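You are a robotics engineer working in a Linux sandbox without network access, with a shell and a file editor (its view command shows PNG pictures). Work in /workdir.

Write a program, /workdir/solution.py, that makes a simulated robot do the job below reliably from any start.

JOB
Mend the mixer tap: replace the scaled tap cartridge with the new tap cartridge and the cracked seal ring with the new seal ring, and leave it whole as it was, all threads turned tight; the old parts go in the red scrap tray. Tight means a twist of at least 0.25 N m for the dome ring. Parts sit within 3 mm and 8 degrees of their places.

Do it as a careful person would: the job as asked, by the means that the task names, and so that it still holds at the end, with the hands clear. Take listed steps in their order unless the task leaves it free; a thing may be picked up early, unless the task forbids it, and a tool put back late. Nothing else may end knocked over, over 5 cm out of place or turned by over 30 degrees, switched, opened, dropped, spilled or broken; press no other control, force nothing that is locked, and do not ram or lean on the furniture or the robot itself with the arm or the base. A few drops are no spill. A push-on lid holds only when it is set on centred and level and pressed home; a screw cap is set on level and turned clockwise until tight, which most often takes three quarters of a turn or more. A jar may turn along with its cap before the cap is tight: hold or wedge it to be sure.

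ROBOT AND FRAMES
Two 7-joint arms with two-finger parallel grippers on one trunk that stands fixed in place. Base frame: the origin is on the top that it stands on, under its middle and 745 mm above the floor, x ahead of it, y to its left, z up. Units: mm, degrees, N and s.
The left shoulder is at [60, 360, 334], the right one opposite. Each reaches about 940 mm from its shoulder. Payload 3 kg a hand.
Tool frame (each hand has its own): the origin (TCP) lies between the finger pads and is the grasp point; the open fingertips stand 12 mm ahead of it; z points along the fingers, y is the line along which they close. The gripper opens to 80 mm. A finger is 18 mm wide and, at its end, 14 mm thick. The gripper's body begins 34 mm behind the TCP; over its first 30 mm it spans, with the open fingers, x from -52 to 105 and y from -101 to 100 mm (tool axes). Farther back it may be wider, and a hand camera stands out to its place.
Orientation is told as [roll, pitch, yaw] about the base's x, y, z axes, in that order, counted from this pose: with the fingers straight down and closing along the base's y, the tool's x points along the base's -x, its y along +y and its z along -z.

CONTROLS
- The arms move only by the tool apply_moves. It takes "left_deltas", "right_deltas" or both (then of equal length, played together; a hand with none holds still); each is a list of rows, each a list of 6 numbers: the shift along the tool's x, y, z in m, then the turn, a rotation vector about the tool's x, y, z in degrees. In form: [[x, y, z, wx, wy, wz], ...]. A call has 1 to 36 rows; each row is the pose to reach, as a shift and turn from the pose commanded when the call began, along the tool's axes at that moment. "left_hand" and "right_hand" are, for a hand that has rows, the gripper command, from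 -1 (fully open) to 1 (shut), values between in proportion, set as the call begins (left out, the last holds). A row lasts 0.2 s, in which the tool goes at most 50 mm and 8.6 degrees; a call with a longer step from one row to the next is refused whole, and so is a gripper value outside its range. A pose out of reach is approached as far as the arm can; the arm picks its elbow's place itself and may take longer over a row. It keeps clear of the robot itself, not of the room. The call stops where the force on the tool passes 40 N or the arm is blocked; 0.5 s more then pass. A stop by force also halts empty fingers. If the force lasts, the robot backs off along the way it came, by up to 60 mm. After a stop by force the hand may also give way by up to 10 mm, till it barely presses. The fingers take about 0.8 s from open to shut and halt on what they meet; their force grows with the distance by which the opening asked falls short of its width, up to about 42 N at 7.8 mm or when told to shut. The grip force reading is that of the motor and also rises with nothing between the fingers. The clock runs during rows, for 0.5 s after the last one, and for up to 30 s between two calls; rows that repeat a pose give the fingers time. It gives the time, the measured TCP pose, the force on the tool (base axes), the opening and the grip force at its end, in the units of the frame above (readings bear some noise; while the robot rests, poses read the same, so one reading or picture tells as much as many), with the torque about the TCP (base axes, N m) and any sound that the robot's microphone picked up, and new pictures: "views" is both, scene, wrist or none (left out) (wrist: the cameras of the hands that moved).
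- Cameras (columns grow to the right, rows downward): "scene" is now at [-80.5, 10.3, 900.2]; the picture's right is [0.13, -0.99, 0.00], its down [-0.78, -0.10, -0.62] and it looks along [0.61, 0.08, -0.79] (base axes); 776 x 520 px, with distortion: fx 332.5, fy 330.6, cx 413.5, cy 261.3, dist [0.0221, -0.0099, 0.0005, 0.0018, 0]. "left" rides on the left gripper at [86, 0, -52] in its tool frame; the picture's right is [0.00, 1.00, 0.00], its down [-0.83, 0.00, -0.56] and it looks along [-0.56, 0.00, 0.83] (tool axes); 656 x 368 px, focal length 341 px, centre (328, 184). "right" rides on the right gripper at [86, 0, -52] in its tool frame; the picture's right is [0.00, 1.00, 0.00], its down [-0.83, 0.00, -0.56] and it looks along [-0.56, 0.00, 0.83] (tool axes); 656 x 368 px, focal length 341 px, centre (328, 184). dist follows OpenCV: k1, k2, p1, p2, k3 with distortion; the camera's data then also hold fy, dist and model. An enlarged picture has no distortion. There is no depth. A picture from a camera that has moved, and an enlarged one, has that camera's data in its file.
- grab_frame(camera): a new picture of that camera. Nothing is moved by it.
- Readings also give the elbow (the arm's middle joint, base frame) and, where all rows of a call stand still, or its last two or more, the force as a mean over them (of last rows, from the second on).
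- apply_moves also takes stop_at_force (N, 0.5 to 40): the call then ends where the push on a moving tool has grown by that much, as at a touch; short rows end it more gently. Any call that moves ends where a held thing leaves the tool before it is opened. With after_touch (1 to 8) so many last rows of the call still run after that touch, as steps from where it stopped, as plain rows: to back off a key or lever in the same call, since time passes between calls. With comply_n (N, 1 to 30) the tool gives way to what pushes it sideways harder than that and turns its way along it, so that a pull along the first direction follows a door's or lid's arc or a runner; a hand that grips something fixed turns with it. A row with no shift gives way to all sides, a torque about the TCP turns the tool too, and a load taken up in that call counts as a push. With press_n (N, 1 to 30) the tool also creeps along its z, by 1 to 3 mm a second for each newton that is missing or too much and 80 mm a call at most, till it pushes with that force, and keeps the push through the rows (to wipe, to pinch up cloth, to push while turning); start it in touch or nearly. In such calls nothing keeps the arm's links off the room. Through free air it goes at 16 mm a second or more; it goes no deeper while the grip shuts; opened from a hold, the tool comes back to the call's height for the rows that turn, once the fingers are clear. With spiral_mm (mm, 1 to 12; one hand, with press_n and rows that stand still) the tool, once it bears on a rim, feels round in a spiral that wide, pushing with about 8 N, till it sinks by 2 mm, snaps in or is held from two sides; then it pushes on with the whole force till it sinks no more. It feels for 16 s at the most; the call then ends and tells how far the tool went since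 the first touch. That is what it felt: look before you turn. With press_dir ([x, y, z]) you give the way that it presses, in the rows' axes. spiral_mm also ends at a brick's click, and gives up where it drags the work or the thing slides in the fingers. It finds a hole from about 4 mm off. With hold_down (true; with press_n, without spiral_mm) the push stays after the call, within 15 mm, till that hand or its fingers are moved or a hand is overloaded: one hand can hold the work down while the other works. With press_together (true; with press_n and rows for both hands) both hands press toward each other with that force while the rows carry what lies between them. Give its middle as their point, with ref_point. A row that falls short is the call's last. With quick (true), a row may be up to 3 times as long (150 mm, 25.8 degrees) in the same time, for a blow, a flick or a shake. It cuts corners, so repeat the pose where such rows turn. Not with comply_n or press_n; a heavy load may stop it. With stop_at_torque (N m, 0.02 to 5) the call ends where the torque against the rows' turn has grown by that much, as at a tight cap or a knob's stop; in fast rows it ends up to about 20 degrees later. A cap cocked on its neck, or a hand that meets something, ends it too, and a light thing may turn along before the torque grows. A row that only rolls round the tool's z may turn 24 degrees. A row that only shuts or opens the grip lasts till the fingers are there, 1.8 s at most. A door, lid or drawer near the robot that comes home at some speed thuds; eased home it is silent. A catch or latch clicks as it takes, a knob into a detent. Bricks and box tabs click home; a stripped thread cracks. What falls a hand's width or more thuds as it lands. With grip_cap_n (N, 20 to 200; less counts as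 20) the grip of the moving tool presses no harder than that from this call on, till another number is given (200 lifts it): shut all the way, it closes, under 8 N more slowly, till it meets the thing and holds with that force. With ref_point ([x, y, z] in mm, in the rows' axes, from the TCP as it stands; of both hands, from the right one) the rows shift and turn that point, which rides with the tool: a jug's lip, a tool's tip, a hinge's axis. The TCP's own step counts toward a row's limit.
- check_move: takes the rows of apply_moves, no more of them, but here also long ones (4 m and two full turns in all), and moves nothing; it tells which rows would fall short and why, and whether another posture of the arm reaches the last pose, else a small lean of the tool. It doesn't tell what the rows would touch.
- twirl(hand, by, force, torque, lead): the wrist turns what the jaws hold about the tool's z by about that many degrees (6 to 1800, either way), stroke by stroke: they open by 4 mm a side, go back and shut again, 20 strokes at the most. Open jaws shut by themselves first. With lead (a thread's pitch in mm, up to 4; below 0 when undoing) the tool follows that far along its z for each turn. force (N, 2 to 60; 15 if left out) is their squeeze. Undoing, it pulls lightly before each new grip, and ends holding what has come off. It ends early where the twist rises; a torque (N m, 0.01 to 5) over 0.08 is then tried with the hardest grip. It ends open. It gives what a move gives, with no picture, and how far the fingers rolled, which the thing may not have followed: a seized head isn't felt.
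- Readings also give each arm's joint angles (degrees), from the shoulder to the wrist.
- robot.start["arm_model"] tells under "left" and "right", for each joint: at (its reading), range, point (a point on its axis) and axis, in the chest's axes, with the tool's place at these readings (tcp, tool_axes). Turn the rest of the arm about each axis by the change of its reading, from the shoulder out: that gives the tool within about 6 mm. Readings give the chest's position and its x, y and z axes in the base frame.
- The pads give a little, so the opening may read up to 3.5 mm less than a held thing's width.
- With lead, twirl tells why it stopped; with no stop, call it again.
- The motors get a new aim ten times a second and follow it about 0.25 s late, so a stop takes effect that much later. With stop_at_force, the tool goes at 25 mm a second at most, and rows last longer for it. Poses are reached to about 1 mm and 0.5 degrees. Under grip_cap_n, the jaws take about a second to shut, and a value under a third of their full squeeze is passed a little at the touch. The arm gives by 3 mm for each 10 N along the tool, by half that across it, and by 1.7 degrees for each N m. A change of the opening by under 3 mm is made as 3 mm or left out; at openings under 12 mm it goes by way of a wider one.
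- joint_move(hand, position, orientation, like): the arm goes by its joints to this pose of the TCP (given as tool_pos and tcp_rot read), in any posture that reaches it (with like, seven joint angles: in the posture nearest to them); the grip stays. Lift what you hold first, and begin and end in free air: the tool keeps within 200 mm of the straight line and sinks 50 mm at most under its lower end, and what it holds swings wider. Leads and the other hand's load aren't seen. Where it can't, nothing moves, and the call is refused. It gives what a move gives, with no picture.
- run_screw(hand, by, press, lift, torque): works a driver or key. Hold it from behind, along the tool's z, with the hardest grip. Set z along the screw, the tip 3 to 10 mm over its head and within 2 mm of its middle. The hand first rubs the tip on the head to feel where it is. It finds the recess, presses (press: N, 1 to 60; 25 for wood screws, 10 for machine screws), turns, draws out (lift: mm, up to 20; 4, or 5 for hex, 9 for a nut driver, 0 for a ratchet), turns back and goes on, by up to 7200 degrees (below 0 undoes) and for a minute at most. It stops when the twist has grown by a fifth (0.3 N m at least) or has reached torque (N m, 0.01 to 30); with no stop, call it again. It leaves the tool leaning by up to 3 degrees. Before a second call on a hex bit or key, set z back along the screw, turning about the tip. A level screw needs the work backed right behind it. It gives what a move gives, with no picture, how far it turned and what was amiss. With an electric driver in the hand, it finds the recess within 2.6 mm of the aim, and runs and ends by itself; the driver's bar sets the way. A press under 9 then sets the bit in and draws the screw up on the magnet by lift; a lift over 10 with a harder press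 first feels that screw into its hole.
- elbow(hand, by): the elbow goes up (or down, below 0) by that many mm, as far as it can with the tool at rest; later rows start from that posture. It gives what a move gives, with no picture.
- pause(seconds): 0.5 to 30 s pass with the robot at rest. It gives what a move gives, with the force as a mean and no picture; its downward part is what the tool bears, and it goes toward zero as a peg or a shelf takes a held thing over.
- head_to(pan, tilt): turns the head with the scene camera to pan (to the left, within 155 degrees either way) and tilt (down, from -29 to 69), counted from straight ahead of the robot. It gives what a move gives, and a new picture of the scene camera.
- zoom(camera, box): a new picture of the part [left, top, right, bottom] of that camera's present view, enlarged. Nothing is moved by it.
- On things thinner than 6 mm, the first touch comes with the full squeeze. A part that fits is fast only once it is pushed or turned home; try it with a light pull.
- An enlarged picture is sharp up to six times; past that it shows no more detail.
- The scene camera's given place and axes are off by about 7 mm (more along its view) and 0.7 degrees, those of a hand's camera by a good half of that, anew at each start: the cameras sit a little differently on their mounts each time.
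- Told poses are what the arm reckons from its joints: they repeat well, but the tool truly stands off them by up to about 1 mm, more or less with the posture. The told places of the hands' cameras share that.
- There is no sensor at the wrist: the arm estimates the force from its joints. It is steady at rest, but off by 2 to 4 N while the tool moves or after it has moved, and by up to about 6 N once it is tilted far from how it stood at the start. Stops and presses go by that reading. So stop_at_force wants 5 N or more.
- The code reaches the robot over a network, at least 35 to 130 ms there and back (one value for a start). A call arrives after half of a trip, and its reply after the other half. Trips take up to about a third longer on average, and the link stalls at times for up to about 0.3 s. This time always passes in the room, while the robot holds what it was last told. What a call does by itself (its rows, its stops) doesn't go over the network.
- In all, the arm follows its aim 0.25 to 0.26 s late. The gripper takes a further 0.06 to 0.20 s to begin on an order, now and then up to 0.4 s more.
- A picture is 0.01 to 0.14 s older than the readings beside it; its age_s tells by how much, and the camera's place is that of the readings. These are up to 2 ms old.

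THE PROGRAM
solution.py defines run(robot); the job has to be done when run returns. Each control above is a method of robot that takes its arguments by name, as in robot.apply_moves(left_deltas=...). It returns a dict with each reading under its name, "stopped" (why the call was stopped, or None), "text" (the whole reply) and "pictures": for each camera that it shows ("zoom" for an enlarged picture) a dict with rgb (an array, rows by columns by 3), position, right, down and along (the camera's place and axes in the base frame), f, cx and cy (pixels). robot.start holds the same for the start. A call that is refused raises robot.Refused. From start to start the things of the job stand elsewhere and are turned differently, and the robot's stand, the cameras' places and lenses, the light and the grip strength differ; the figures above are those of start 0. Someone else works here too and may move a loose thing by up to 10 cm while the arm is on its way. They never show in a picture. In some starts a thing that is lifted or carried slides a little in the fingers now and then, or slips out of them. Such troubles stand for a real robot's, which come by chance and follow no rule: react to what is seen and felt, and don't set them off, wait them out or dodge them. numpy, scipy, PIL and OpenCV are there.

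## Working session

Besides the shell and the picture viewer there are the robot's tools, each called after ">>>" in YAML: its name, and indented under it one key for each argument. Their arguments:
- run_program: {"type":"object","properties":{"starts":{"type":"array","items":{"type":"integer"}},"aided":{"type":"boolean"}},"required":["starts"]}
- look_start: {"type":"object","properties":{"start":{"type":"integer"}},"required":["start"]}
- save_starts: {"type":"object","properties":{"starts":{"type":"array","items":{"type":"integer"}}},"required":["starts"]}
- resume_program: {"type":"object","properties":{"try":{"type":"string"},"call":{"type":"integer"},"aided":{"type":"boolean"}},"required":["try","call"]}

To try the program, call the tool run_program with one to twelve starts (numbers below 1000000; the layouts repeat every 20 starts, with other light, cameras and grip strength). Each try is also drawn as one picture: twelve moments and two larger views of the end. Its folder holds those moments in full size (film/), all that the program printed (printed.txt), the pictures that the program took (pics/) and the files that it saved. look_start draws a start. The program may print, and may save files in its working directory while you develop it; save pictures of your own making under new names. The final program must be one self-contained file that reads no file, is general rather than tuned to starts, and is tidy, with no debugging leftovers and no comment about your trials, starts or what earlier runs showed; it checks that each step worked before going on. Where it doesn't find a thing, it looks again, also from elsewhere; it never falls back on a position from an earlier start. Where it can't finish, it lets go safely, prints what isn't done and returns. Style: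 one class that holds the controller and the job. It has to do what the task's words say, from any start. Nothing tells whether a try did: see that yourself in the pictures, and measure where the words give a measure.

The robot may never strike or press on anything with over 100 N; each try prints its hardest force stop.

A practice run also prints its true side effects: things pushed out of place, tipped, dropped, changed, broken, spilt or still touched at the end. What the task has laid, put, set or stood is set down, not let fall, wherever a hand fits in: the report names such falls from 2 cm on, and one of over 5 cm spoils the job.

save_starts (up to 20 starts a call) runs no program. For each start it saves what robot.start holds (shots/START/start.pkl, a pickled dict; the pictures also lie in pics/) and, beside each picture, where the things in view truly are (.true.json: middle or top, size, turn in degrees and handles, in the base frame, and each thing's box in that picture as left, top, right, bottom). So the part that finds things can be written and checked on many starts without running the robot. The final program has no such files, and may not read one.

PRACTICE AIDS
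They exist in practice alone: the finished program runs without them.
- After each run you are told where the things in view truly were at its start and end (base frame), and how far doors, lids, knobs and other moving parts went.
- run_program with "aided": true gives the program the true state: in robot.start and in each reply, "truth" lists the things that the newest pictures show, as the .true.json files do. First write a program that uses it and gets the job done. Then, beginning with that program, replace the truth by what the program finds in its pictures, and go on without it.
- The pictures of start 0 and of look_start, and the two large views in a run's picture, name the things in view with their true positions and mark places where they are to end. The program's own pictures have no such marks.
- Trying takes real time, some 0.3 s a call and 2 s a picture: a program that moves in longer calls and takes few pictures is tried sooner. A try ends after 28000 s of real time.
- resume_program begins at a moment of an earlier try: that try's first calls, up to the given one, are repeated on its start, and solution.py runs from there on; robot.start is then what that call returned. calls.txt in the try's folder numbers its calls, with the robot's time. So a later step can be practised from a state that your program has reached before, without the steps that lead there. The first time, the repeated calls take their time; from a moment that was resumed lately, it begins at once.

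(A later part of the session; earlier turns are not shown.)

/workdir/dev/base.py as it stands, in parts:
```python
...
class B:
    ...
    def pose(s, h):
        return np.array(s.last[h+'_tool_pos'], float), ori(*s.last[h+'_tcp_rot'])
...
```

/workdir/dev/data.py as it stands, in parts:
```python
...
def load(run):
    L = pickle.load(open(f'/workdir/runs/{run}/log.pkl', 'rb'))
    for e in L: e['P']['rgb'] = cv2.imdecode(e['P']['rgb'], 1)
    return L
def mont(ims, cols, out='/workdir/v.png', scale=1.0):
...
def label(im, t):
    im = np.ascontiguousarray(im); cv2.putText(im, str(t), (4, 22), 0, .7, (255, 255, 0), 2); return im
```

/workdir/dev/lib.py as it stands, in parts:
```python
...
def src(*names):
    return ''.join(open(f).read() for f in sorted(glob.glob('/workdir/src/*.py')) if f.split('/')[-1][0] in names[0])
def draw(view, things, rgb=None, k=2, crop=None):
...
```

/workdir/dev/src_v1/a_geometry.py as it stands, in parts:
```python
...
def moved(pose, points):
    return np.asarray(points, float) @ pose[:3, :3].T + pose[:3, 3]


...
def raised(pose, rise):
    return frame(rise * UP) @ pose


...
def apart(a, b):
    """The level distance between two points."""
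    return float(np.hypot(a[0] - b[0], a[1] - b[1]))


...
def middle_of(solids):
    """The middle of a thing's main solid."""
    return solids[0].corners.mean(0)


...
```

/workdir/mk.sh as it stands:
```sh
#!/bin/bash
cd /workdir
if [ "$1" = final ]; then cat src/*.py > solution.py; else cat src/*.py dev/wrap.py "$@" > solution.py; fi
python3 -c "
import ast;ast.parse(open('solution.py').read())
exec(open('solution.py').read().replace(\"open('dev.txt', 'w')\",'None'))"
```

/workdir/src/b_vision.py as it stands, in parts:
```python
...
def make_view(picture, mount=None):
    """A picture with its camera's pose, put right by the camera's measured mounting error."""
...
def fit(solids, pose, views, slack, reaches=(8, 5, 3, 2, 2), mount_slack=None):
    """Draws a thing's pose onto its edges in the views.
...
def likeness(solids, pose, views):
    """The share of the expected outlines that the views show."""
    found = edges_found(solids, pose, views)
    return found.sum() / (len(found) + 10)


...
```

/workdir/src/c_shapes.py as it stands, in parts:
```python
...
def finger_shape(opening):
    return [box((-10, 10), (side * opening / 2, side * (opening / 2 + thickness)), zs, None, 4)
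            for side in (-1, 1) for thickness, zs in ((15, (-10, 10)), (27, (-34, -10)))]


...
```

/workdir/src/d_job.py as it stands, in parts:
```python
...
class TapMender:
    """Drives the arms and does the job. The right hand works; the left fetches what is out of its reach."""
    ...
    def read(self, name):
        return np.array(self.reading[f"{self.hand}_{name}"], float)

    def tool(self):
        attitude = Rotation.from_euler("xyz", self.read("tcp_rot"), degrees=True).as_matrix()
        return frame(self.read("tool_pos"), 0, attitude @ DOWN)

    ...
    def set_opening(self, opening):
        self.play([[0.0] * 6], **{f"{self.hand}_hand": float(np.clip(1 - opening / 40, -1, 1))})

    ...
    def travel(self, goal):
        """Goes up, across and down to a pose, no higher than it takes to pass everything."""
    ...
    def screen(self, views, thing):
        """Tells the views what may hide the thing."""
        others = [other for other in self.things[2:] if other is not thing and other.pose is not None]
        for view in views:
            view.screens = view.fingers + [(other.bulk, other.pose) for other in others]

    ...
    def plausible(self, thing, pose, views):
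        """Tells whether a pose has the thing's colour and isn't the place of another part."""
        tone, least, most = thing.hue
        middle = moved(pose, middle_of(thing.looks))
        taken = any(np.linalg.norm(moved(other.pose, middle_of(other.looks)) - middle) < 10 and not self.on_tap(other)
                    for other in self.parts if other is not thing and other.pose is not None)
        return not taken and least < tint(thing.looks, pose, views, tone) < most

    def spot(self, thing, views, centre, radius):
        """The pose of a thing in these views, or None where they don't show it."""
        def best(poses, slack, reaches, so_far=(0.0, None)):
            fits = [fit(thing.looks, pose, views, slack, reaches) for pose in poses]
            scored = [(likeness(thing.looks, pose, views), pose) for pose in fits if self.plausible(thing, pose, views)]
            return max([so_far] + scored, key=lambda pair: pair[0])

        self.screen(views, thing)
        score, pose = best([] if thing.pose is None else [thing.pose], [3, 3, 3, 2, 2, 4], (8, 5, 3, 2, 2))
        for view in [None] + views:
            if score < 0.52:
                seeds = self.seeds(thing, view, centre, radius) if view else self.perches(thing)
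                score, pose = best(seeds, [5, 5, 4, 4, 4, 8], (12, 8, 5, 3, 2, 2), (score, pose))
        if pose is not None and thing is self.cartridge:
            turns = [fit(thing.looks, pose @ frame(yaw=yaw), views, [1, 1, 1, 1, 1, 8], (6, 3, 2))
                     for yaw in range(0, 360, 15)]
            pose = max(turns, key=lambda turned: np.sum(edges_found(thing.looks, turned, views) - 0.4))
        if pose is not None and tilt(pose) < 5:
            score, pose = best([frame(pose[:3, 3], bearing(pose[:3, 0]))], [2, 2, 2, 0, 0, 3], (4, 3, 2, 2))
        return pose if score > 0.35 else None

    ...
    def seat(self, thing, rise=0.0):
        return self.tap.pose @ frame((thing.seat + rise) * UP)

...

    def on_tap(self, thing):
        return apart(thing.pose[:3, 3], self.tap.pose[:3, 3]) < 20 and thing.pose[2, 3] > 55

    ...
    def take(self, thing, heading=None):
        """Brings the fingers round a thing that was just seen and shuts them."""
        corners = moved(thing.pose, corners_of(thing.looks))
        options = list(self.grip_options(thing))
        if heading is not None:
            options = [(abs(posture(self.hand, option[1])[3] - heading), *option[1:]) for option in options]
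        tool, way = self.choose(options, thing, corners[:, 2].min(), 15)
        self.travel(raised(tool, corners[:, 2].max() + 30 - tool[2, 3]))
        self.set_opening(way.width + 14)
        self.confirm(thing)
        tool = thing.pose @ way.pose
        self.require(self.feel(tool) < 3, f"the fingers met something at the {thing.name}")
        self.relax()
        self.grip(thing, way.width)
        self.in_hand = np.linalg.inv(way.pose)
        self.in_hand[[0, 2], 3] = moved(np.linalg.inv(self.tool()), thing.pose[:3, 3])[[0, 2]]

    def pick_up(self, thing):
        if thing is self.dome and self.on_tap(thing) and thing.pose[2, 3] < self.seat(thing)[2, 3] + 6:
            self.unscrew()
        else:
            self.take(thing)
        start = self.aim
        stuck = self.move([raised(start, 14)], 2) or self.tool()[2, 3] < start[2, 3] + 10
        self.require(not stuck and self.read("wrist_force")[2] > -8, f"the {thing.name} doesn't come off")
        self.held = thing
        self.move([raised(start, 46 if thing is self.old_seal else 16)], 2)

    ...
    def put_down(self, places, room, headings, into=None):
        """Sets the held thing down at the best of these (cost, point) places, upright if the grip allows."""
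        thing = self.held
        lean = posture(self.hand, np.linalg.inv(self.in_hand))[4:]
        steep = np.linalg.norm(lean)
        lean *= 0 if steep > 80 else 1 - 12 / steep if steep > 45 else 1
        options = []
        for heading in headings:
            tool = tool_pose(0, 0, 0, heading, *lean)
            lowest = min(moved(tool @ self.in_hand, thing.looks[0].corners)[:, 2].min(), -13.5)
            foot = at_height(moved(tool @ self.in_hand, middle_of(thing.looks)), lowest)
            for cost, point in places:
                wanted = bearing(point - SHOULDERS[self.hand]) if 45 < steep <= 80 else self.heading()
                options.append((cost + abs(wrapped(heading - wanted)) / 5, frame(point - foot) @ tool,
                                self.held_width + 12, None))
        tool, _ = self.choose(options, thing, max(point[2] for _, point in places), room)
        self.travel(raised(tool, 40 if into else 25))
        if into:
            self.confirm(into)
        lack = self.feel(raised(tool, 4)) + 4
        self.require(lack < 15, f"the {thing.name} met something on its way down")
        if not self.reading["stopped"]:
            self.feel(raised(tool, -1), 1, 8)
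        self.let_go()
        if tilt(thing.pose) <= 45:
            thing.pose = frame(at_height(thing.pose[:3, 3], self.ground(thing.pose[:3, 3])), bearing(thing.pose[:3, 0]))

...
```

```bash
cd /workdir; python3 - <<'EOF'
p='src/d_job.py'; s=open(p).read()
def rep(a,b,n=1):
    global s
    assert s.count(a)>=1,a
    s=s.replace(a,b) if n==0 else s.replace(a,b,n)
rep("self.travel(raised(tool, 40 if into else 25))","self.travel(raised(tool, max(30, 105 - tool[2, 3])))")
rep("""        self.travel(raised(tool, corners[:, 2].max() + 30 - tool[2, 3]))
        self.set_opening(way.width + 14)
""","""        self.set_opening(way.width + 14)
        self.travel(raised(tool, corners[:, 2].max() + 30 - tool[2, 3]))
""")
rep("""    def on_tap(self, thing):
        return apart(thing.pose[:3, 3], self.tap.pose[:3, 3]) < 20 and thing.pose[2, 3] > 55""",
"""    def on_tap(self, pose):
        return pose is not None and apart(pose[:3, 3], self.tap.pose[:3, 3]) < 20 and pose[2, 3] > 55""")
rep("self.on_tap(thing)","self.on_tap(thing.pose)",0)
rep("""        taken = any(np.linalg.norm(moved(other.pose, middle_of(other.looks)) - middle) < 10 and not self.on_tap(other)
                    for other in self.parts if other is not thing and other.pose is not None)
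        return not taken and least""","""        taken = any(np.linalg.norm(moved(other.pose, middle_of(other.looks)) - middle) < 10
                    for other in self.parts if other is not thing and other.pose is not None)
        return (self.on_tap(pose) or not taken) and least""")
rep("if thing.pose is None or not self.on_tap(thing.pose):","if not self.on_tap(thing.pose):")
rep("if pose is not None and thing is self.cartridge:","if pose is not None and thing is self.cartridge and not self.on_tap(pose):")
open(p,'w').write(s)
EOF
./mk.sh
```

```text
(no output)
```

>>> run_program:
  starts: [0,1,2,3,4,5,6,7,8,9,10,11]
  aided: true

```text
start 0: the program ran to its end; ended at 361 s after 208 calls; force stops 1, the hardest at 40 N; side effects: none; picture: runs/029_start0/film.png
truly, at the start (base frame, mm): tap cartridge middle [479.0, 140.0, 46.0], turned -72.0 degrees; seal ring middle [612.0, 202.0, 23.0], turned 45.0 degrees; dome ring middle [502.0, 21.0, 98.0], turned 45.0 degrees; tap lever middle [525.0, -2.0, 131.0], turned 45.0 degrees; red scrap tray top [674.0, 90.0, 16.0], turned 45.0 degrees; tap body middle [521.0, 2.0, 54.0], turned 45.0 degrees; mixer tap board middle [513.0, 11.0, 11.0], turned 45.0 degrees; scrap tray middle [674.0, 90.0, 25.0], turned 45.0 degrees; mixer tap leaflet middle [270.0, 176.0, 133.0], turned 44.0 degrees; blue pyjama top middle [421.0, 582.0, 39.0], its own corners (two of the hem, then the upper outer ends) [[609.0, 566.0, 2.0], [404.0, 769.0, 2.0], [387.0, 647.0, 47.0], [481.0, 546.0, 47.0]], the middle of its top edge [491.0, 654.0, 47.0], 43% lying open
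truly, at the end (base frame, mm): tap cartridge middle [478.0, 140.0, 46.0], turned -71.0 degrees; seal ring middle [611.0, 201.0, 23.0], turned 45.0 degrees; dome ring middle [360.0, -8.0, 24.0], turned 110.0 degrees; tap lever middle [412.0, -125.0, 28.0], turned 15.0 degrees; scaled tap cartridge middle [655.0, 70.0, 50.0], turned 46.0 degrees; cracked seal ring middle [509.0, -113.0, 15.0], turned 1.0 degrees; red scrap tray top [674.0, 90.0, 16.0], turned 45.0 degrees; blue pyjama top middle [421.0, 582.0, 39.0], its own corners (two of the hem, then the upper outer ends) [[609.0, 566.0, 2.0], [404.0, 769.0, 2.0], [387.0, 647.0, 47.0], [481.0, 546.0, 47.0]], the middle of its top edge [491.0, 654.0, 47.0], 43% lying open
Trouble in putting the old seal ring in the tray: there is no room for the hand at the old seal ring
Trouble in putting the old seal ring in the tray: there is no room for the hand at the old seal ring
Trouble in putting the old seal ring in the tray: there is no room for the hand at the old seal ring
Trouble in putting the old seal ring in the tray: there is no room for the hand at the old seal ring
Not done: putting the old seal ring in the tray; fitting the new cartridge; fitting the new seal ring; screwing the dome ring tight; pressing the lever home

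start 1: the program ran to its end; ended at 365 s after 207 calls; force stops 0; side effects: none; picture: runs/029_start1/film.png
truly, at the start (base frame, mm): tap cartridge middle [568.0, 112.0, 46.0], turned -11.0 degrees; seal ring middle [612.0, 202.0, 23.0], turned 45.0 degrees; dome ring middle [502.0, 21.0, 98.0], turned 45.0 degrees; tap lever middle [525.0, -2.0, 131.0], turned 45.0 degrees; red scrap tray top [674.0, 90.0, 16.0], turned 45.0 degrees; tap body middle [521.0, 2.0, 54.0], turned 45.0 degrees; mixer tap board middle [513.0, 11.0, 11.0], turned 45.0 degrees; scrap tray middle [674.0, 90.0, 25.0], turned 45.0 degrees; mixer tap leaflet middle [263.0, 151.0, 133.0], turned 54.0 degrees
truly, at the end (base frame, mm): tap cartridge middle [567.0, 112.0, 46.0], turned -11.0 degrees; seal ring middle [612.0, 202.0, 23.0], turned 45.0 degrees; dome ring middle [360.0, -7.0, 24.0], turned 109.0 degrees; tap lever middle [411.0, -123.0, 28.0], turned 15.0 degrees; scaled tap cartridge middle [656.0, 70.0, 50.0], turned 45.0 degrees; cracked seal ring middle [509.0, -114.0, 15.0], turned -30.0 degrees; red scrap tray top [674.0, 90.0, 16.0], turned 45.0 degrees; blue pyjama top middle [421.0, 582.0, 39.0], its own corners (two of the hem, then the upper outer ends) [[609.0, 566.0, 2.0], [404.0, 769.0, 2.0], [387.0, 647.0, 47.0], [481.0, 546.0, 47.0]], the middle of its top edge [491.0, 654.0, 47.0], 43% lying open
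Trouble in putting the old seal ring in the tray: there is no room for the hand at the old seal ring
Trouble in putting the old seal ring in the tray: there is no room for the hand at the old seal ring
Trouble in putting the old seal ring in the tray: there is no room for the hand at the old seal ring
Trouble in putting the old seal ring in the tray: there is no room for the hand at the old seal ring
Not done: putting the old seal ring in the tray; fitting the new cartridge; fitting the new seal ring; screwing the dome ring tight; pressing the lever home

start 2: the program ran to its end; ended at 381 s after 207 calls; force stops 0; side effects: none; picture: runs/029_start2/film.png
truly, at the start (base frame, mm): tap cartridge middle [508.0, 147.0, 46.0], turned 19.0 degrees; seal ring middle [541.0, 202.0, 23.0], turned 45.0 degrees; dome ring middle [431.0, 21.0, 98.0], turned 45.0 degrees; tap lever middle [454.0, -2.0, 131.0], turned 45.0 degrees; red scrap tray top [603.0, 90.0, 16.0], turned 45.0 degrees; tap body middle [450.0, 2.0, 54.0], turned 45.0 degrees; mixer tap board middle [442.0, 11.0, 11.0], turned 45.0 degrees; scrap tray middle [603.0, 90.0, 25.0], turned 45.0 degrees; blue pyjama top middle [350.0, 582.0, 39.0], its own corners (two of the hem, then the upper outer ends) [[538.0, 566.0, 2.0], [334.0, 769.0, 2.0], [316.0, 647.0, 47.0], [410.0, 546.0, 47.0]], the middle of its top edge [420.0, 654.0, 47.0], 43% lying open
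truly, at the end (base frame, mm): tap cartridge middle [508.0, 147.0, 46.0], turned 19.0 degrees; seal ring middle [541.0, 202.0, 23.0], turned 45.0 degrees; dome ring middle [292.0, -4.0, 24.0], turned 105.0 degrees; tap lever middle [342.0, -123.0, 28.0], turned 16.0 degrees; scaled tap cartridge middle [586.0, 71.0, 50.0], turned 45.0 degrees; cracked seal ring middle [439.0, -111.0, 15.0], turned 4.0 degrees; red scrap tray top [603.0, 90.0, 16.0], turned 45.0 degrees; blue pyjama top middle [350.0, 582.0, 39.0], its own corners (two of the hem, then the upper outer ends) [[538.0, 566.0, 2.0], [334.0, 769.0, 2.0], [316.0, 647.0, 47.0], [410.0, 546.0, 47.0]], the middle of its top edge [420.0, 654.0, 47.0], 43% lying open
Trouble in putting the old seal ring in the tray: there is no room for the hand at the old seal ring
Trouble in putting the old seal ring in the tray: there is no room for the hand at the old seal ring
Trouble in putting the old seal ring in the tray: there is no room for the hand at the old seal ring
Trouble in putting the old seal ring in the tray: there is no room for the hand at the old seal ring
Not done: putting the old seal ring in the tray; fitting the new cartridge; fitting the new seal ring; screwing the dome ring tight; pressing the lever home

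start 3: the program ran to its end; ended at 243 s after 156 calls; force stops 0; side effects: none; picture: runs/029_start3/film.png
truly, at the start (base frame, mm): tap cartridge middle [547.0, 214.0, 46.0], turned -131.0 degrees; seal ring middle [612.0, 202.0, 23.0], turned 45.0 degrees; dome ring middle [502.0, 21.0, 98.0], turned 45.0 degrees; tap lever middle [525.0, -2.0, 131.0], turned 45.0 degrees; red scrap tray top [672.0, 130.0, 16.0], turned -129.0 degrees; tap body middle [521.0, 2.0, 54.0], turned 45.0 degrees; mixer tap board middle [513.0, 11.0, 11.0], turned 45.0 degrees; scrap tray middle [672.0, 130.0, 25.0], turned -129.0 degrees; mixer tap leaflet middle [260.0, 151.0, 133.0], turned 49.0 degrees; blue pyjama top middle [421.0, 582.0, 39.0], its own corners (two of the hem, then the upper outer ends) [[609.0, 566.0, 2.0], [404.0, 769.0, 2.0], [387.0, 647.0, 47.0], [481.0, 546.0, 47.0]], the middle of its top edge [491.0, 654.0, 47.0], 43% lying open
truly, at the end (base frame, mm): tap cartridge middle [547.0, 214.0, 46.0], turned -131.0 degrees; seal ring middle [612.0, 202.0, 23.0], turned 45.0 degrees; dome ring middle [502.0, 21.0, 98.0], turned 44.0 degrees; tap lever middle [412.0, -122.0, 28.0], turned 16.0 degrees; scaled tap cartridge middle [503.0, 20.0, 98.0], turned 43.0 degrees; red scrap tray top [672.0, 130.0, 16.0], turned -129.0 degrees; blue pyjama top middle [421.0, 582.0, 39.0], its own corners (two of the hem, then the upper outer ends) [[609.0, 566.0, 2.0], [404.0, 769.0, 2.0], [387.0, 647.0, 47.0], [481.0, 546.0, 47.0]], the middle of its top edge [491.0, 654.0, 47.0], 43% lying open
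Trouble in unscrewing the dome ring: the tap is not where it was
Trouble in putting the old cartridge in the tray: the old cartridge doesn't come off
Trouble in putting the old cartridge in the tray: the old cartridge doesn't come off
Trouble in putting the old cartridge in the tray: the old cartridge doesn't come off
Trouble in putting the old cartridge in the tray: the old cartridge doesn't come off
Not done: putting the old cartridge in the tray; putting the old seal ring in the tray; fitting the new cartridge; fitting the new seal ring; screwing the dome ring tight; pressing the lever home

start 4: the program ran to its end; ended at 369 s after 207 calls; force stops 0; side effects: none; picture: runs/029_start4/film.png
truly, at the start (base frame, mm): tap cartridge middle [484.0, 123.0, 46.0], turned 74.0 degrees; seal ring middle [541.0, 202.0, 23.0], turned 45.0 degrees; dome ring middle [431.0, 21.0, 98.0], turned 45.0 degrees; tap lever middle [454.0, -2.0, 131.0], turned 45.0 degrees; red scrap tray top [603.0, 90.0, 16.0], turned 45.0 degrees; tap body middle [450.0, 2.0, 54.0], turned 45.0 degrees; mixer tap leaflet middle [237.0, 170.0, 133.0], turned 42.0 degrees; scrap tray middle [603.0, 90.0, 25.0], turned 45.0 degrees; mixer tap board middle [442.0, 11.0, 11.0], turned 45.0 degrees; blue pyjama top middle [350.0, 582.0, 39.0], its own corners (two of the hem, then the upper outer ends) [[538.0, 566.0, 2.0], [334.0, 769.0, 2.0], [316.0, 647.0, 47.0], [410.0, 546.0, 47.0]], the middle of its top edge [420.0, 654.0, 47.0], 43% lying open
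truly, at the end (base frame, mm): tap cartridge middle [484.0, 123.0, 46.0], turned 74.0 degrees; seal ring middle [541.0, 202.0, 23.0], turned 45.0 degrees; dome ring middle [288.0, -6.0, 24.0], turned 104.0 degrees; tap lever middle [340.0, -123.0, 28.0], turned 15.0 degrees; scaled tap cartridge middle [586.0, 71.0, 50.0], turned 45.0 degrees; cracked seal ring middle [438.0, -112.0, 15.0], turned 0.0 degrees; red scrap tray top [603.0, 90.0, 16.0], turned 45.0 degrees; blue pyjama top middle [350.0, 582.0, 39.0], its own corners (two of the hem, then the upper outer ends) [[538.0, 566.0, 2.0], [334.0, 769.0, 2.0], [316.0, 647.0, 47.0], [410.0, 546.0, 47.0]], the middle of its top edge [420.0, 654.0, 47.0], 43% lying open
Trouble in putting the old seal ring in the tray: there is no room for the hand at the old seal ring
Trouble in putting the old seal ring in the tray: there is no room for the hand at the old seal ring
Trouble in putting the old seal ring in the tray: there is no room for the hand at the old seal ring
Trouble in putting the old seal ring in the tray: there is no room for the hand at the old seal ring
Not done: putting the old seal ring in the tray; fitting the new cartridge; fitting the new seal ring; screwing the dome ring tight; pressing the lever home

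start 5: the program ran to its end; ended at 356 s after 205 calls; force stops 0; side effects: none; picture: runs/029_start5/film.png
truly, at the start (base frame, mm): tap cartridge middle [454.0, 109.0, 46.0], turned 180.0 degrees; seal ring middle [612.0, 202.0, 23.0], turned 45.0 degrees; dome ring middle [502.0, 21.0, 98.0], turned 45.0 degrees; tap lever middle [525.0, -2.0, 131.0], turned 45.0 degrees; red scrap tray top [674.0, 90.0, 16.0], turned 45.0 degrees; tap body middle [521.0, 2.0, 54.0], turned 45.0 degrees; scrap tray middle [674.0, 90.0, 25.0], turned 45.0 degrees; mixer tap board middle [513.0, 11.0, 11.0], turned 45.0 degrees
truly, at the end (base frame, mm): tap cartridge middle [454.0, 109.0, 46.0], turned 180.0 degrees; seal ring middle [612.0, 202.0, 23.0], turned 45.0 degrees; dome ring middle [361.0, -7.0, 24.0], turned 105.0 degrees; tap lever middle [412.0, -123.0, 28.0], turned 15.0 degrees; scaled tap cartridge middle [658.0, 70.0, 50.0], turned 46.0 degrees; cracked seal ring middle [552.0, 184.0, 15.0], turned 86.0 degrees; red scrap tray top [674.0, 90.0, 16.0], turned 45.0 degrees; blue pyjama top middle [421.0, 582.0, 39.0], its own corners (two of the hem, then the upper outer ends) [[609.0, 566.0, 2.0], [404.0, 769.0, 2.0], [387.0, 647.0, 47.0], [481.0, 546.0, 47.0]], the middle of its top edge [491.0, 654.0, 47.0], 43% lying open
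Trouble in putting the old seal ring in the tray: there is no room for the hand at the old seal ring
Trouble in putting the old seal ring in the tray: there is no room for the hand at the old seal ring
Trouble in putting the old seal ring in the tray: there is no room for the hand at the old seal ring
Trouble in freeing the hand: the old seal ring slipped out of the fingers
Trouble in putting the old seal ring in the tray: there is no room for the hand at the old seal ring
Not done: putting the old seal ring in the tray; fitting the new cartridge; fitting the new seal ring; screwing the dome ring tight; pressing the lever home

start 6: the program ran to its end; ended at 370 s after 209 calls; force stops 0; side effects: none; picture: runs/029_start6/film.png
truly, at the start (base frame, mm): tap cartridge middle [382.0, 113.0, 46.0], turned -174.0 degrees; seal ring middle [541.0, 202.0, 23.0], turned 45.0 degrees; dome ring middle [431.0, 21.0, 98.0], turned 45.0 degrees; tap lever middle [454.0, -2.0, 131.0], turned 45.0 degrees; red scrap tray top [603.0, 90.0, 16.0], turned 45.0 degrees; mixer tap leaflet middle [232.0, 204.0, 133.0], turned 39.0 degrees; blue pyjama top middle [350.0, 582.0, 39.0], its own corners (two of the hem, then the upper outer ends) [[538.0, 566.0, 2.0], [334.0, 769.0, 2.0], [316.0, 647.0, 47.0], [410.0, 546.0, 47.0]], the middle of its top edge [420.0, 654.0, 47.0], 43% lying open; tap body middle [450.0, 2.0, 54.0], turned 45.0 degrees; scrap tray middle [603.0, 90.0, 25.0], turned 45.0 degrees; mixer tap board middle [442.0, 11.0, 11.0], turned 45.0 degrees
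truly, at the end (base frame, mm): tap cartridge middle [383.0, 113.0, 46.0], turned -174.0 degrees; seal ring middle [541.0, 202.0, 23.0], turned 45.0 degrees; dome ring middle [291.0, -7.0, 24.0], turned 105.0 degrees; tap lever middle [341.0, -122.0, 28.0], turned 15.0 degrees; scaled tap cartridge middle [586.0, 71.0, 50.0], turned 45.0 degrees; cracked seal ring middle [459.0, 162.0, 15.0], turned -91.0 degrees; red scrap tray top [603.0, 90.0, 16.0], turned 45.0 degrees; blue pyjama top middle [350.0, 582.0, 39.0], its own corners (two of the hem, then the upper outer ends) [[538.0, 566.0, 2.0], [334.0, 769.0, 2.0], [316.0, 647.0, 47.0], [410.0, 546.0, 47.0]], the middle of its top edge [420.0, 654.0, 47.0], 43% lying open
Trouble in putting the old seal ring in the tray: there is no room for the hand at the old seal ring
Trouble in putting the old seal ring in the tray: there is no room for the hand at the old seal ring
Trouble in putting the old seal ring in the tray: there is no room for the hand at the old seal ring
Trouble in putting the old seal ring in the tray: there is no room for the hand at the old seal ring
Not done: putting the old seal ring in the tray; fitting the new cartridge; fitting the new seal ring; screwing the dome ring tight; pressing the lever home

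start 7: the program ran to its end; ended at 350 s after 206 calls; force stops 0; side effects: none; picture: runs/029_start7/film.png
truly, at the start (base frame, mm): tap cartridge middle [590.0, 318.0, 18.0], turned -42.0 degrees; seal ring middle [541.0, 202.0, 23.0], turned 45.0 degrees; dome ring middle [431.0, 21.0, 98.0], turned 45.0 degrees; tap lever middle [454.0, -2.0, 131.0], turned 45.0 degrees; red scrap tray top [593.0, 69.0, 16.0], turned -134.0 degrees; mixer tap leaflet middle [240.0, 217.0, 133.0], turned 53.0 degrees; tap body middle [450.0, 2.0, 54.0], turned 45.0 degrees; scrap tray middle [593.0, 69.0, 25.0], turned -134.0 degrees; mixer tap board middle [442.0, 11.0, 11.0], turned 45.0 degrees; blue pyjama top middle [350.0, 582.0, 39.0], its own corners (two of the hem, then the upper outer ends) [[538.0, 566.0, 2.0], [334.0, 769.0, 2.0], [316.0, 647.0, 47.0], [410.0, 546.0, 47.0]], the middle of its top edge [420.0, 654.0, 47.0], 43% lying open
truly, at the end (base frame, mm): tap cartridge middle [590.0, 318.0, 18.0], turned -42.0 degrees; seal ring middle [541.0, 201.0, 23.0], turned 45.0 degrees; dome ring middle [455.0, 170.0, 24.0], turned 173.0 degrees; tap lever middle [342.0, -124.0, 28.0], turned 15.0 degrees; scaled tap cartridge middle [576.0, 49.0, 50.0], turned 46.0 degrees; cracked seal ring middle [290.0, -8.0, 15.0], turned 88.0 degrees; red scrap tray top [593.0, 69.0, 16.0], turned -134.0 degrees; blue pyjama top middle [350.0, 582.0, 39.0], its own corners (two of the hem, then the upper outer ends) [[538.0, 566.0, 2.0], [334.0, 769.0, 2.0], [316.0, 647.0, 47.0], [410.0, 546.0, 47.0]], the middle of its top edge [420.0, 654.0, 47.0], 43% lying open
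Trouble in unscrewing the dome ring: the arm was stopped on its way
Trouble in freeing the hand: the dome ring slipped out of the fingers
Trouble in putting the old seal ring in the tray: there is no room for the hand at the old seal ring
Trouble in putting the old seal ring in the tray: the old seal ring slipped out of the fingers
Trouble in putting the old seal ring in the tray: there is no room for the hand at the old seal ring
Trouble in putting the old seal ring in the tray: there is no room for the hand at the old seal ring
Not done: putting the old seal ring in the tray; fitting the new cartridge; fitting the new seal ring; screwing the dome ring tight; pressing the lever home

start 8: the program ran to its end; ended at 329 s after 182 calls; force stops 0; side effects: none; picture: runs/029_start8/film.png
truly, at the start (base frame, mm): tap cartridge middle [454.0, 134.0, 46.0], turned -77.0 degrees; seal ring middle [541.0, 202.0, 23.0], turned 45.0 degrees; dome ring middle [431.0, 21.0, 98.0], turned 45.0 degrees; tap lever middle [454.0, -2.0, 131.0], turned 45.0 degrees; red scrap tray top [580.0, 51.0, 16.0], turned 142.0 degrees; scrap tray middle [580.0, 51.0, 25.0], turned 142.0 degrees; tap body middle [450.0, 2.0, 54.0], turned 45.0 degrees; mixer tap leaflet middle [216.0, 206.0, 133.0], turned 31.0 degrees; mixer tap board middle [442.0, 11.0, 11.0], turned 45.0 degrees
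truly, at the end (base frame, mm): tap cartridge middle [454.0, 134.0, 46.0], turned -77.0 degrees; seal ring middle [541.0, 202.0, 23.0], turned 45.0 degrees; dome ring middle [292.0, -8.0, 24.0], turned 105.0 degrees; tap lever middle [361.0, -107.0, 28.0], turned 60.0 degrees; scaled tap cartridge middle [461.0, -93.0, 46.0], turned 60.0 degrees; cracked seal ring middle [460.0, -92.0, 47.0], turned 60.0 degrees; red scrap tray top [580.0, 51.0, 16.0], turned 142.0 degrees; blue pyjama top middle [350.0, 582.0, 39.0], its own corners (two of the hem, then the upper outer ends) [[538.0, 566.0, 2.0], [334.0, 769.0, 2.0], [316.0, 647.0, 47.0], [410.0, 546.0, 47.0]], the middle of its top edge [420.0, 654.0, 47.0], 43% lying open
Trouble in putting the old cartridge in the tray: there is no room for the hand at the old cartridge
Trouble in putting the old cartridge in the tray: there is no room for the hand at the old cartridge
Trouble in putting the old cartridge in the tray: there is no room for the hand at the old cartridge
Trouble in putting the old cartridge in the tray: there is no room for the hand at the old cartridge
Not done: putting the old cartridge in the tray; putting the old seal ring in the tray; fitting the new cartridge; fitting the new seal ring; screwing the dome ring tight; pressing the lever home

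start 9: the program ran to its end; ended at 293 s after 163 calls; force stops 0; side effects: none; picture: runs/029_start9/film.png
truly, at the start (base frame, mm): tap cartridge middle [428.0, 219.0, 46.0], turned 117.0 degrees; seal ring middle [506.0, 237.0, 23.0], turned 45.0 degrees; dome ring middle [396.0, 57.0, 98.0], turned 45.0 degrees; tap lever middle [419.0, 34.0, 131.0], turned 45.0 degrees; red scrap tray top [568.0, 125.0, 16.0], turned 45.0 degrees; scrap tray middle [568.0, 125.0, 25.0], turned 45.0 degrees; blue pyjama top middle [315.0, 618.0, 39.0], its own corners (two of the hem, then the upper outer ends) [[503.0, 601.0, 2.0], [298.0, 804.0, 2.0], [281.0, 682.0, 47.0], [375.0, 582.0, 47.0]], the middle of its top edge [385.0, 689.0, 47.0], 43% lying open; tap body middle [415.0, 38.0, 54.0], turned 45.0 degrees; mixer tap board middle [407.0, 46.0, 11.0], turned 45.0 degrees
truly, at the end (base frame, mm): tap cartridge middle [428.0, 219.0, 46.0], turned 116.0 degrees; seal ring middle [506.0, 237.0, 23.0], turned 45.0 degrees; dome ring middle [396.0, 57.0, 98.0], turned 42.0 degrees; tap lever middle [305.0, -89.0, 28.0], turned 15.0 degrees; scaled tap cartridge middle [397.0, 55.0, 98.0], turned 42.0 degrees; red scrap tray top [568.0, 125.0, 16.0], turned 45.0 degrees; blue pyjama top middle [315.0, 618.0, 39.0], its own corners (two of the hem, then the upper outer ends) [[503.0, 601.0, 2.0], [298.0, 804.0, 2.0], [281.0, 682.0, 47.0], [375.0, 582.0, 47.0]], the middle of its top edge [385.0, 689.0, 47.0], 43% lying open
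Trouble in finding the tap and the parts: the scrap tray is not to be seen
Trouble in putting the old cartridge in the tray: the old cartridge has moved
Trouble in putting the old cartridge in the tray: the old cartridge doesn't come off
Trouble in putting the old cartridge in the tray: the old cartridge doesn't come off
Trouble in putting the old cartridge in the tray: the old cartridge doesn't come off
Not done: putting the old cartridge in the tray; putting the old seal ring in the tray; fitting the new cartridge; fitting the new seal ring; screwing the dome ring tight; pressing the lever home

start 10: the program ran to its end; ended at 403 s after 229 calls; force stops 0; side effects: none; picture: runs/029_start10/film.png
truly, at the start (base frame, mm): tap cartridge middle [529.0, 267.0, 46.0], turned -34.0 degrees; seal ring middle [541.0, 202.0, 23.0], turned 45.0 degrees; dome ring middle [431.0, 21.0, 98.0], turned 45.0 degrees; tap lever middle [454.0, -2.0, 131.0], turned 45.0 degrees; red scrap tray top [585.0, 115.0, 16.0], turned -125.0 degrees; tap body middle [450.0, 2.0, 54.0], turned 45.0 degrees; mixer tap board middle [442.0, 11.0, 11.0], turned 45.0 degrees; scrap tray middle [585.0, 115.0, 25.0], turned -125.0 degrees; blue pyjama top middle [350.0, 582.0, 39.0], its own corners (two of the hem, then the upper outer ends) [[538.0, 566.0, 2.0], [334.0, 769.0, 2.0], [316.0, 647.0, 47.0], [410.0, 546.0, 47.0]], the middle of its top edge [420.0, 654.0, 47.0], 43% lying open
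truly, at the end (base frame, mm): tap cartridge middle [529.0, 268.0, 46.0], turned -34.0 degrees; seal ring middle [541.0, 202.0, 23.0], turned 45.0 degrees; dome ring middle [290.0, -6.0, 24.0], turned 106.0 degrees; tap lever middle [284.0, -113.0, 28.0], turned 5.0 degrees; scaled tap cartridge middle [572.0, 92.0, 50.0], turned 41.0 degrees; cracked seal ring middle [438.0, -113.0, 15.0], turned 30.0 degrees; red scrap tray top [585.0, 115.0, 16.0], turned -125.0 degrees; blue pyjama top middle [350.0, 582.0, 39.0], its own corners (two of the hem, then the upper outer ends) [[538.0, 566.0, 2.0], [334.0, 769.0, 2.0], [316.0, 647.0, 47.0], [410.0, 546.0, 47.0]], the middle of its top edge [420.0, 654.0, 47.0], 43% lying open
Trouble in putting the old cartridge in the tray: the old cartridge slipped out of the fingers
Trouble in putting the old seal ring in the tray: there is no room for the hand at the old seal ring
Trouble in putting the old seal ring in the tray: there is no room for the hand at the old seal ring
Trouble in putting the old seal ring in the tray: there is no room for the hand at the old seal ring
Trouble in putting the old seal ring in the tray: there is no room for the hand at the old seal ring
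Not done: putting the old seal ring in the tray; fitting the new cartridge; fitting the new seal ring; screwing the dome ring tight; pressing the lever home

start 11: the program ran to its end; ended at 373 s after 207 calls; force stops 0; side effects: none; picture: runs/029_start11/film.png
truly, at the start (base frame, mm): tap cartridge middle [638.0, 252.0, 16.0], turned 136.0 degrees; seal ring middle [541.0, 202.0, 23.0], turned 45.0 degrees; dome ring middle [431.0, 21.0, 98.0], turned 45.0 degrees; tap lever middle [454.0, -2.0, 131.0], turned 45.0 degrees; red scrap tray top [603.0, 90.0, 16.0], turned 45.0 degrees; tap body middle [450.0, 2.0, 54.0], turned 45.0 degrees; scrap tray middle [603.0, 90.0, 25.0], turned 45.0 degrees; mixer tap board middle [442.0, 11.0, 11.0], turned 45.0 degrees
truly, at the end (base frame, mm): tap cartridge middle [638.0, 252.0, 16.0], turned 136.0 degrees; seal ring middle [541.0, 202.0, 23.0], turned 45.0 degrees; dome ring middle [291.0, -7.0, 24.0], turned 104.0 degrees; tap lever middle [341.0, -122.0, 28.0], turned 15.0 degrees; scaled tap cartridge middle [588.0, 72.0, 50.0], turned 46.0 degrees; cracked seal ring middle [461.0, 163.0, 15.0], turned 5.0 degrees; red scrap tray top [603.0, 90.0, 16.0], turned 45.0 degrees; blue pyjama top middle [350.0, 582.0, 39.0], its own corners (two of the hem, then the upper outer ends) [[538.0, 566.0, 2.0], [334.0, 769.0, 2.0], [316.0, 647.0, 47.0], [410.0, 546.0, 47.0]], the middle of its top edge [420.0, 654.0, 47.0], 43% lying open
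Trouble in putting the old seal ring in the tray: there is no room for the hand at the old seal ring
Trouble in putting the old seal ring in the tray: there is no room for the hand at the old seal ring
Trouble in putting the old seal ring in the tray: there is no room for the hand at the old seal ring
Trouble in putting the old seal ring in the tray: there is no room for the hand at the old seal ring
Not done: putting the old seal ring in the tray; fitting the new cartridge; fitting the new seal ring; screwing the dome ring tight; pressing the lever home
```

```bash
cd /workdir; for s in 3 9; do echo "=== $s"; grep -v '^    ' runs/029_start$s/dev.txt | cut -c1-200 | head -26; done; grep -B4 -A2 '40 N' runs/029_start0/dev.txt | cut -c1-220
```

```text
=== 3
# survey (call 0 t0.0)
  calibrate [1.0s] p [501.4, 20.8, 0.0] yaw 45.0 tilt 0.0 | err [-0.7, -0.1, -0.0] true yaw 45.0 tilt 0 like 0.60 mount [-0.8, -0.2, 0.6]
  spot [4.0s] leaflet: p [261.3, 154.1, -2.2] yaw 48.8 tilt 0.0 | err [1.3, 3.1, -2.2] true yaw 49.0 tilt 0 like [0.62, 0.0, 0.54, 0.49, 0.67]
  spot [1.4s] scrap tray: p [670.8, 129.5, 11.7] yaw 50.6 tilt 0.0 | err [-1.2, -0.5, -0.8] true yaw -129.0 tilt 0 like [0.58, 0.7, 0.81, 0.82, 0.0]
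  spot [4.3s] new cartridge: p [547.6, 213.4, 11.1] yaw 63.3 tilt 0.0 | err [1.9, -1.3, -0.9] true yaw -131.0 tilt 0 like [0.76, 0.0, 0.67, 0.58, 0.0] tint 0.07
  spot [0.9s] new seal ring: p [611.1, 201.5, 19.7] yaw 0.1 tilt 0.0 | err [-0.9, -0.5, -0.3] true yaw 45.0 tilt 0 like [0.51, 0.0, 0.6, 0.57, 0.0] tint 0.11
# take_off lever (call 18 t27.5)
  refit_tap [0.1s] p [501.6, 20.9, 0.0] yaw 45.1 tilt 0.0 | err [-0.5, 0.0, -0.0] true yaw 45.0 tilt 0 like 0.50
  spot [0.1s] lever: p [501.6, 20.9, 114.9] yaw 44.8 tilt 0.0 | err [-0.5, -0.3, -0.1] true yaw 45.0 tilt 0 like [0.61, 0.56]
# pick_up lever (call 22 t45.4)
  choose [0.0s] [501.6, 20.9, 129.4, 134.8, 0.0, 0.0]
  confirm [0.0s] lever p [501.8, 20.6, 114.9] yaw 44.5 tilt 0.0 | err [-0.3, -0.6, -0.1] true yaw 45.0 tilt 0 like 0.56
# put_down (call 29 t55.4)
  choose [0.0s] [402.4, -92.2, 26.6, 105.0, 0.0, 0.0]
  spot [6.5s] lever: p [402.9, -91.6, 11.8] yaw 15.7 tilt 0.0 | err [-0.3, -1.0, -0.2] true yaw 16.0 tilt 0 like [0.49, 0.56]
# take_off dome ring (call 38 t71.9)
  refit_tap [0.1s] p [501.2, 20.6, 0.0] yaw 45.1 tilt 0.0 | err [0.1, -0.2, -0.0] true yaw 45.0 tilt 0 like 0.48
  spot [1.0s] dome ring: p [501.1, 17.9, 28.3] yaw 0.1 tilt 0.0 | err [-0.9, -3.1, -57.7] true yaw 45.0 tilt 0 like [0.56, 0.39]
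  !! refit_tap: the tap is not where it was
  !! take_off: the tap is not where it was
# free_hand (call 46 t89.2)
# take_off dome ring (call 48 t91.8)
  calibrate [1.6s] p [501.3, 20.7, 0.0] yaw 45.1 tilt 0.0 | err [0.2, -0.2, -0.0] true yaw 45.0 tilt 0 like 0.64 mount [-0.9, -0.1, 0.5]
  refit_tap [0.1s] p [501.3, 20.4, 0.0] yaw 45.2 tilt 0.0 | err [0.3, -0.4, -0.0] true yaw 45.0 tilt 0 like 0.38
  spot [1.7s] dome ring: p [501.2, 20.7, 86.2] yaw 45.0 tilt 0.0 | err [-0.8, -0.3, 0.2] true yaw 45.0 tilt 0 like [0.33, 0.35]
  refit_tap [0.1s] p [501.1, 20.5, 0.0] yaw 45.2 tilt 0.0 | err [0.0, -0.3, -0.0] true yaw 45.0 tilt 0 like 0.47
=== 9
# survey (call 0 t0.0)
  calibrate [1.1s] p [395.6, 56.0, 0.0] yaw 45.0 tilt 0.0 | err [-0.5, -0.9, 0.0] true yaw 45.0 tilt 0 like 0.62 mount [0.1, 1.7, -5.4]
  spot [5.3s] leaflet: p [451.5, -2.1, 9.5] yaw 45.6 tilt 0.0 | err [252.5, -219.1, 9.5] true yaw 44.0 tilt 0 like [0.68, 0.16, 0.25, 0.16, 0.16]
  spot [8.4s] scrap tray: None like 
  spot [3.9s] new cartridge: p [427.0, 219.8, 9.4] yaw 119.9 tilt 0.0 | err [0.3, 1.5, -2.6] true yaw 117.0 tilt 0 like [0.79, 0.0, 0.75, 0.0, 0.0] tint 0.08
  spot [1.0s] new seal ring: p [504.0, 236.2, 21.0] yaw 0.0 tilt 0.0 | err [-2.0, -0.8, 1.0] true yaw 45.0 tilt 0 like [0.59, 0.61, 0.0, 0.0, 0.0] tint 0.08
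  spot [5.9s] scrap tray: None like 
  spot [6.3s] scrap tray: None like 
  spot [6.5s] scrap tray: None like 
  !! survey: the scrap tray is not to be seen
# free_hand (call 42 t93.6)
# survey (call 44 t101.8)
  calibrate [1.0s] p [395.6, 55.4, 0.0] yaw 44.8 tilt 0.0 | err [-0.5, -1.6, -0.0] true yaw 45.0 tilt 0 like 0.58 mount [-0.5, 2.7, -5.2]
  spot [4.8s] leaflet: p [196.4, 215.7, -1.2] yaw 45.1 tilt 0.0 | err [-2.6, -1.3, -1.2] true yaw 44.0 tilt 0 like [0.47, 0.45, 0.48, 0.44, 0.0]
  spot [1.6s] scrap tray: p [566.9, 123.5, 13.0] yaw 45.2 tilt 0.0 | err [-1.1, -1.5, 0.5] true yaw 45.0 tilt 0 like [0.55, 0.0, 0.75, 0.8, 0.78]
  spot [1.7s] new cartridge: p [427.0, 219.0, 9.9] yaw 129.1 tilt 0.0 | err [0.2, 1.0, -2.1] true yaw 117.0 tilt 0 like [0.73, 0.0, 0.58, 0.73, 0.0] tint 0.09
  spot [0.1s] new seal ring: p [505.6, 235.9, 20.1] yaw 0.1 tilt 0.0 | err [-0.4, -1.1, 0.1] true yaw 45.0 tilt 0 like [0.48, 0.0, 0.55, 0.57, 0.58] tint 0.11
# take_off lever (call 61 t126.4)
  refit_tap [0.1s] p [395.8, 56.5, 0.0] yaw 45.7 tilt 0.0 | err [-0.1, -0.2, -0.0] true yaw 45.0 tilt 0 like 0.55
  spot [0.1s] lever: p [396.1, 56.3, 115.2] yaw 44.7 tilt 0.0 | err [0.1, -0.9, 0.2] true yaw 45.0 tilt 0 like [0.37, 0.67]
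# pick_up lever (call 65 t141.0)
  choose [0.0s] [396.1, 56.3, 129.7, 134.7, 0.0, 0.0]
  confirm [0.0s] lever p [395.7, 56.9, 115.2] yaw 44.6 tilt 0.0 | err [-0.4, -0.3, 0.2] true yaw 45.0 tilt 0 like 0.63
# put_down (call 72 t152.4)
  choose [0.0s] [296.4, -57.7, 26.2, 105.0, 0.0, 0.0]
  spot [6.3s] lever: p [296.7, -57.5, 11.9] yaw 14.5 tilt 0.0 | err [-0.2, -0.1, -0.1] true yaw 15.0 tilt 0 like [0.56, 0.4]
    149 t251.1 r n12 d[0.9, 0.2, 52.7, 0.0, 0.1, -46.5]  -> [508.9, -114.3, 46.6] [0.1, 0.0, 90.3] F [0.4, 1.2, 1.6] T 0.07 w 50.7 g 0.0  
    150 picture
  confirm [0.0s] old seal ring p [508.8, -114.2, 11.0] yaw 15.1 tilt 0.0 | err [-1.2, -1.2, -1.0] true yaw 14.0 tilt 0 like 0.54
    151 t252.7 r n5 d[-0.1, 0.0, 22.5, 0.0, -0.0, 0.1] {'stop_at_force': 12} -> [509.1, -113.6, 25.0] [0.1, 0.0, 90.3] F [0.1, -0.7, -0.1] T 0.17 w 50.7 g 0.0  
    152 t253.7 r n1 d[0.0, 0.0, 0.0, 0.0, 0.0, 0.0] {'right_hand': 1.0} -> [509.2, -114.4, 26.0] [0.1, -0.1, 90.3] F [1.1, 1.1, 2.9] T -0.04 w 17.0 g 41.9  STOP stopped in row 1 (right hand): the force on the tool passed
    153 t255.8 r n8 d[-0.0, 0.0, -14.0, 0.0, -0.0, 0.0]  -> [509.2, -114.8, 39.4] [0.1, 0.0, 90.3] F [0.2, 1.3, 0.8] T 0.08 w 17.4 g 41.7  
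    154 t259.8 r n17 d[-0.2, 0.1, -32.2, 0.0, -0.0, -0.0]  -> [509.2, -114.3, 72.0] [0.1, 0.0, 90.3] F [-1.0, 1.5, 0.5] T -0.15 w 17.0 g 41.7  
```

```bash
cd /workdir/dev; cat > off.py <<'EOF'
"""offline replay of logged looks"""
import pickle, json, time
from lib import *
exec(src('abcd'))
_NAMES = {'lever': 'tap lever', 'dome ring': 'dome ring', 'old cartridge': 'scaled tap cartridge', 'new cartridge': 'tap cartridge',
          'old seal ring': 'cracked seal ring', 'new seal ring': 'seal ring', 'scrap tray': 'scrap tray', 'tap': 'tap body', 'leaflet': 'mixer tap leaflet', 'board': 'mixer tap board'}
_MID = {'lever': (0, -32.6, 16), 'dome ring': (0, 0, 12), 'old cartridge': (0, -1.5, 34), 'new cartridge': (0, -1.5, 34), 'old seal ring': (0, 0, 3), 'new seal ring': (0, 0, 3),
        'scrap tray': (0, 0, 12.5), 'tap': (0, -26.7, 54), 'leaflet': (0, 0, 133), 'board': (0, -15, 11)}
class Rb:
    start = {}; Refused = KeyError
    def check_move(s, **k): return {'text': 'ok'}
def events(run): return pickle.load(open(f'/workdir/runs/{run}/events.pkl', 'rb'))
def picture(run, n):
    f = glob.glob(f'/workdir/runs/{run}/pics/{n:03d}_*.png')[0]
    P = json.load(open(f[:-4] + '.json')); P = {k: np.array(v) if isinstance(v, list) else v for k, v in P.items()}
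    P['rgb'] = cv2.imread(f)[..., ::-1].copy(); return P
def setup(run, e):
    m = TapMender(Rb()); m.hand = e['hand']
    for t in m.things: t.pose = e['world'][t.name]
    views = []
    for v in e['views']:
        P = picture(run, v['n']); w = make_view(P); w.pose = v['pose'].copy(); w.fingers = [(finger_shape(round(v['w'])), v['tool'])]; w.raw = P['rgb']; w.tool = v['tool']; views.append(w)
    thing = [t for t in m.things if t.name == e['name']][0]
    return m, thing, views
def err(e, pose):
    t = e['truth'].get(_NAMES[e['name']])
    return None if pose is None or not t else np.round(moved(pose, _MID[e['name']]) - t['centre'], 1)
RUNS = lambda n: sorted((r.split('/')[-1] for r in glob.glob(f'/workdir/runs/{n}_start*')), key=lambda r: int(r.split('start')[1]))
EOF
python3 - <<'EOF'
from off import *
ims=[]
for run in RUNS('029'):
    e=[e for e in events(run) if e['name']=='dome ring' and e['kind']=='spot'][0]
    m,t,views=setup(run,e); pose=m.seat(t); m.screen(views,t)
    pose=fit(t.looks,pose,views,[3,3,3,0,0,0],(4,3,2))
    l=[likeness(t.looks,pose,[v]) for v in views]
    ims.append(label(draw(views[0],[(t.looks,pose)],views[0].raw,2,165),f"{run[9:]} {l[0]:.2f} {l[1]:.2f}"))
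mont(ims,4)
EOF
```

```text
Traceback (most recent call last):
  File "<stdin>", line 5, in <module>
  File "/workdir/dev/off.py", line 22, in setup
    P = picture(run, v['n']); w = make_view(P); w.pose = v['pose'].copy(); w.fingers = [(finger_shape(round(v['w'])), v['tool'])]; w.raw = P['rgb']; w.tool = v['tool']; views.append(w)
  File "/workdir/dev/off.py", line 14, in picture
    f = glob.glob(f'/workdir/runs/{run}/pics/{n:03d}_*.png')[0]
        ~~~~~~~~~~~~~~~~~~~~~~~~~~~~~~~~~~~~~~~~~~~~~~~~~~~~^^^
IndexError: list index out of range
```

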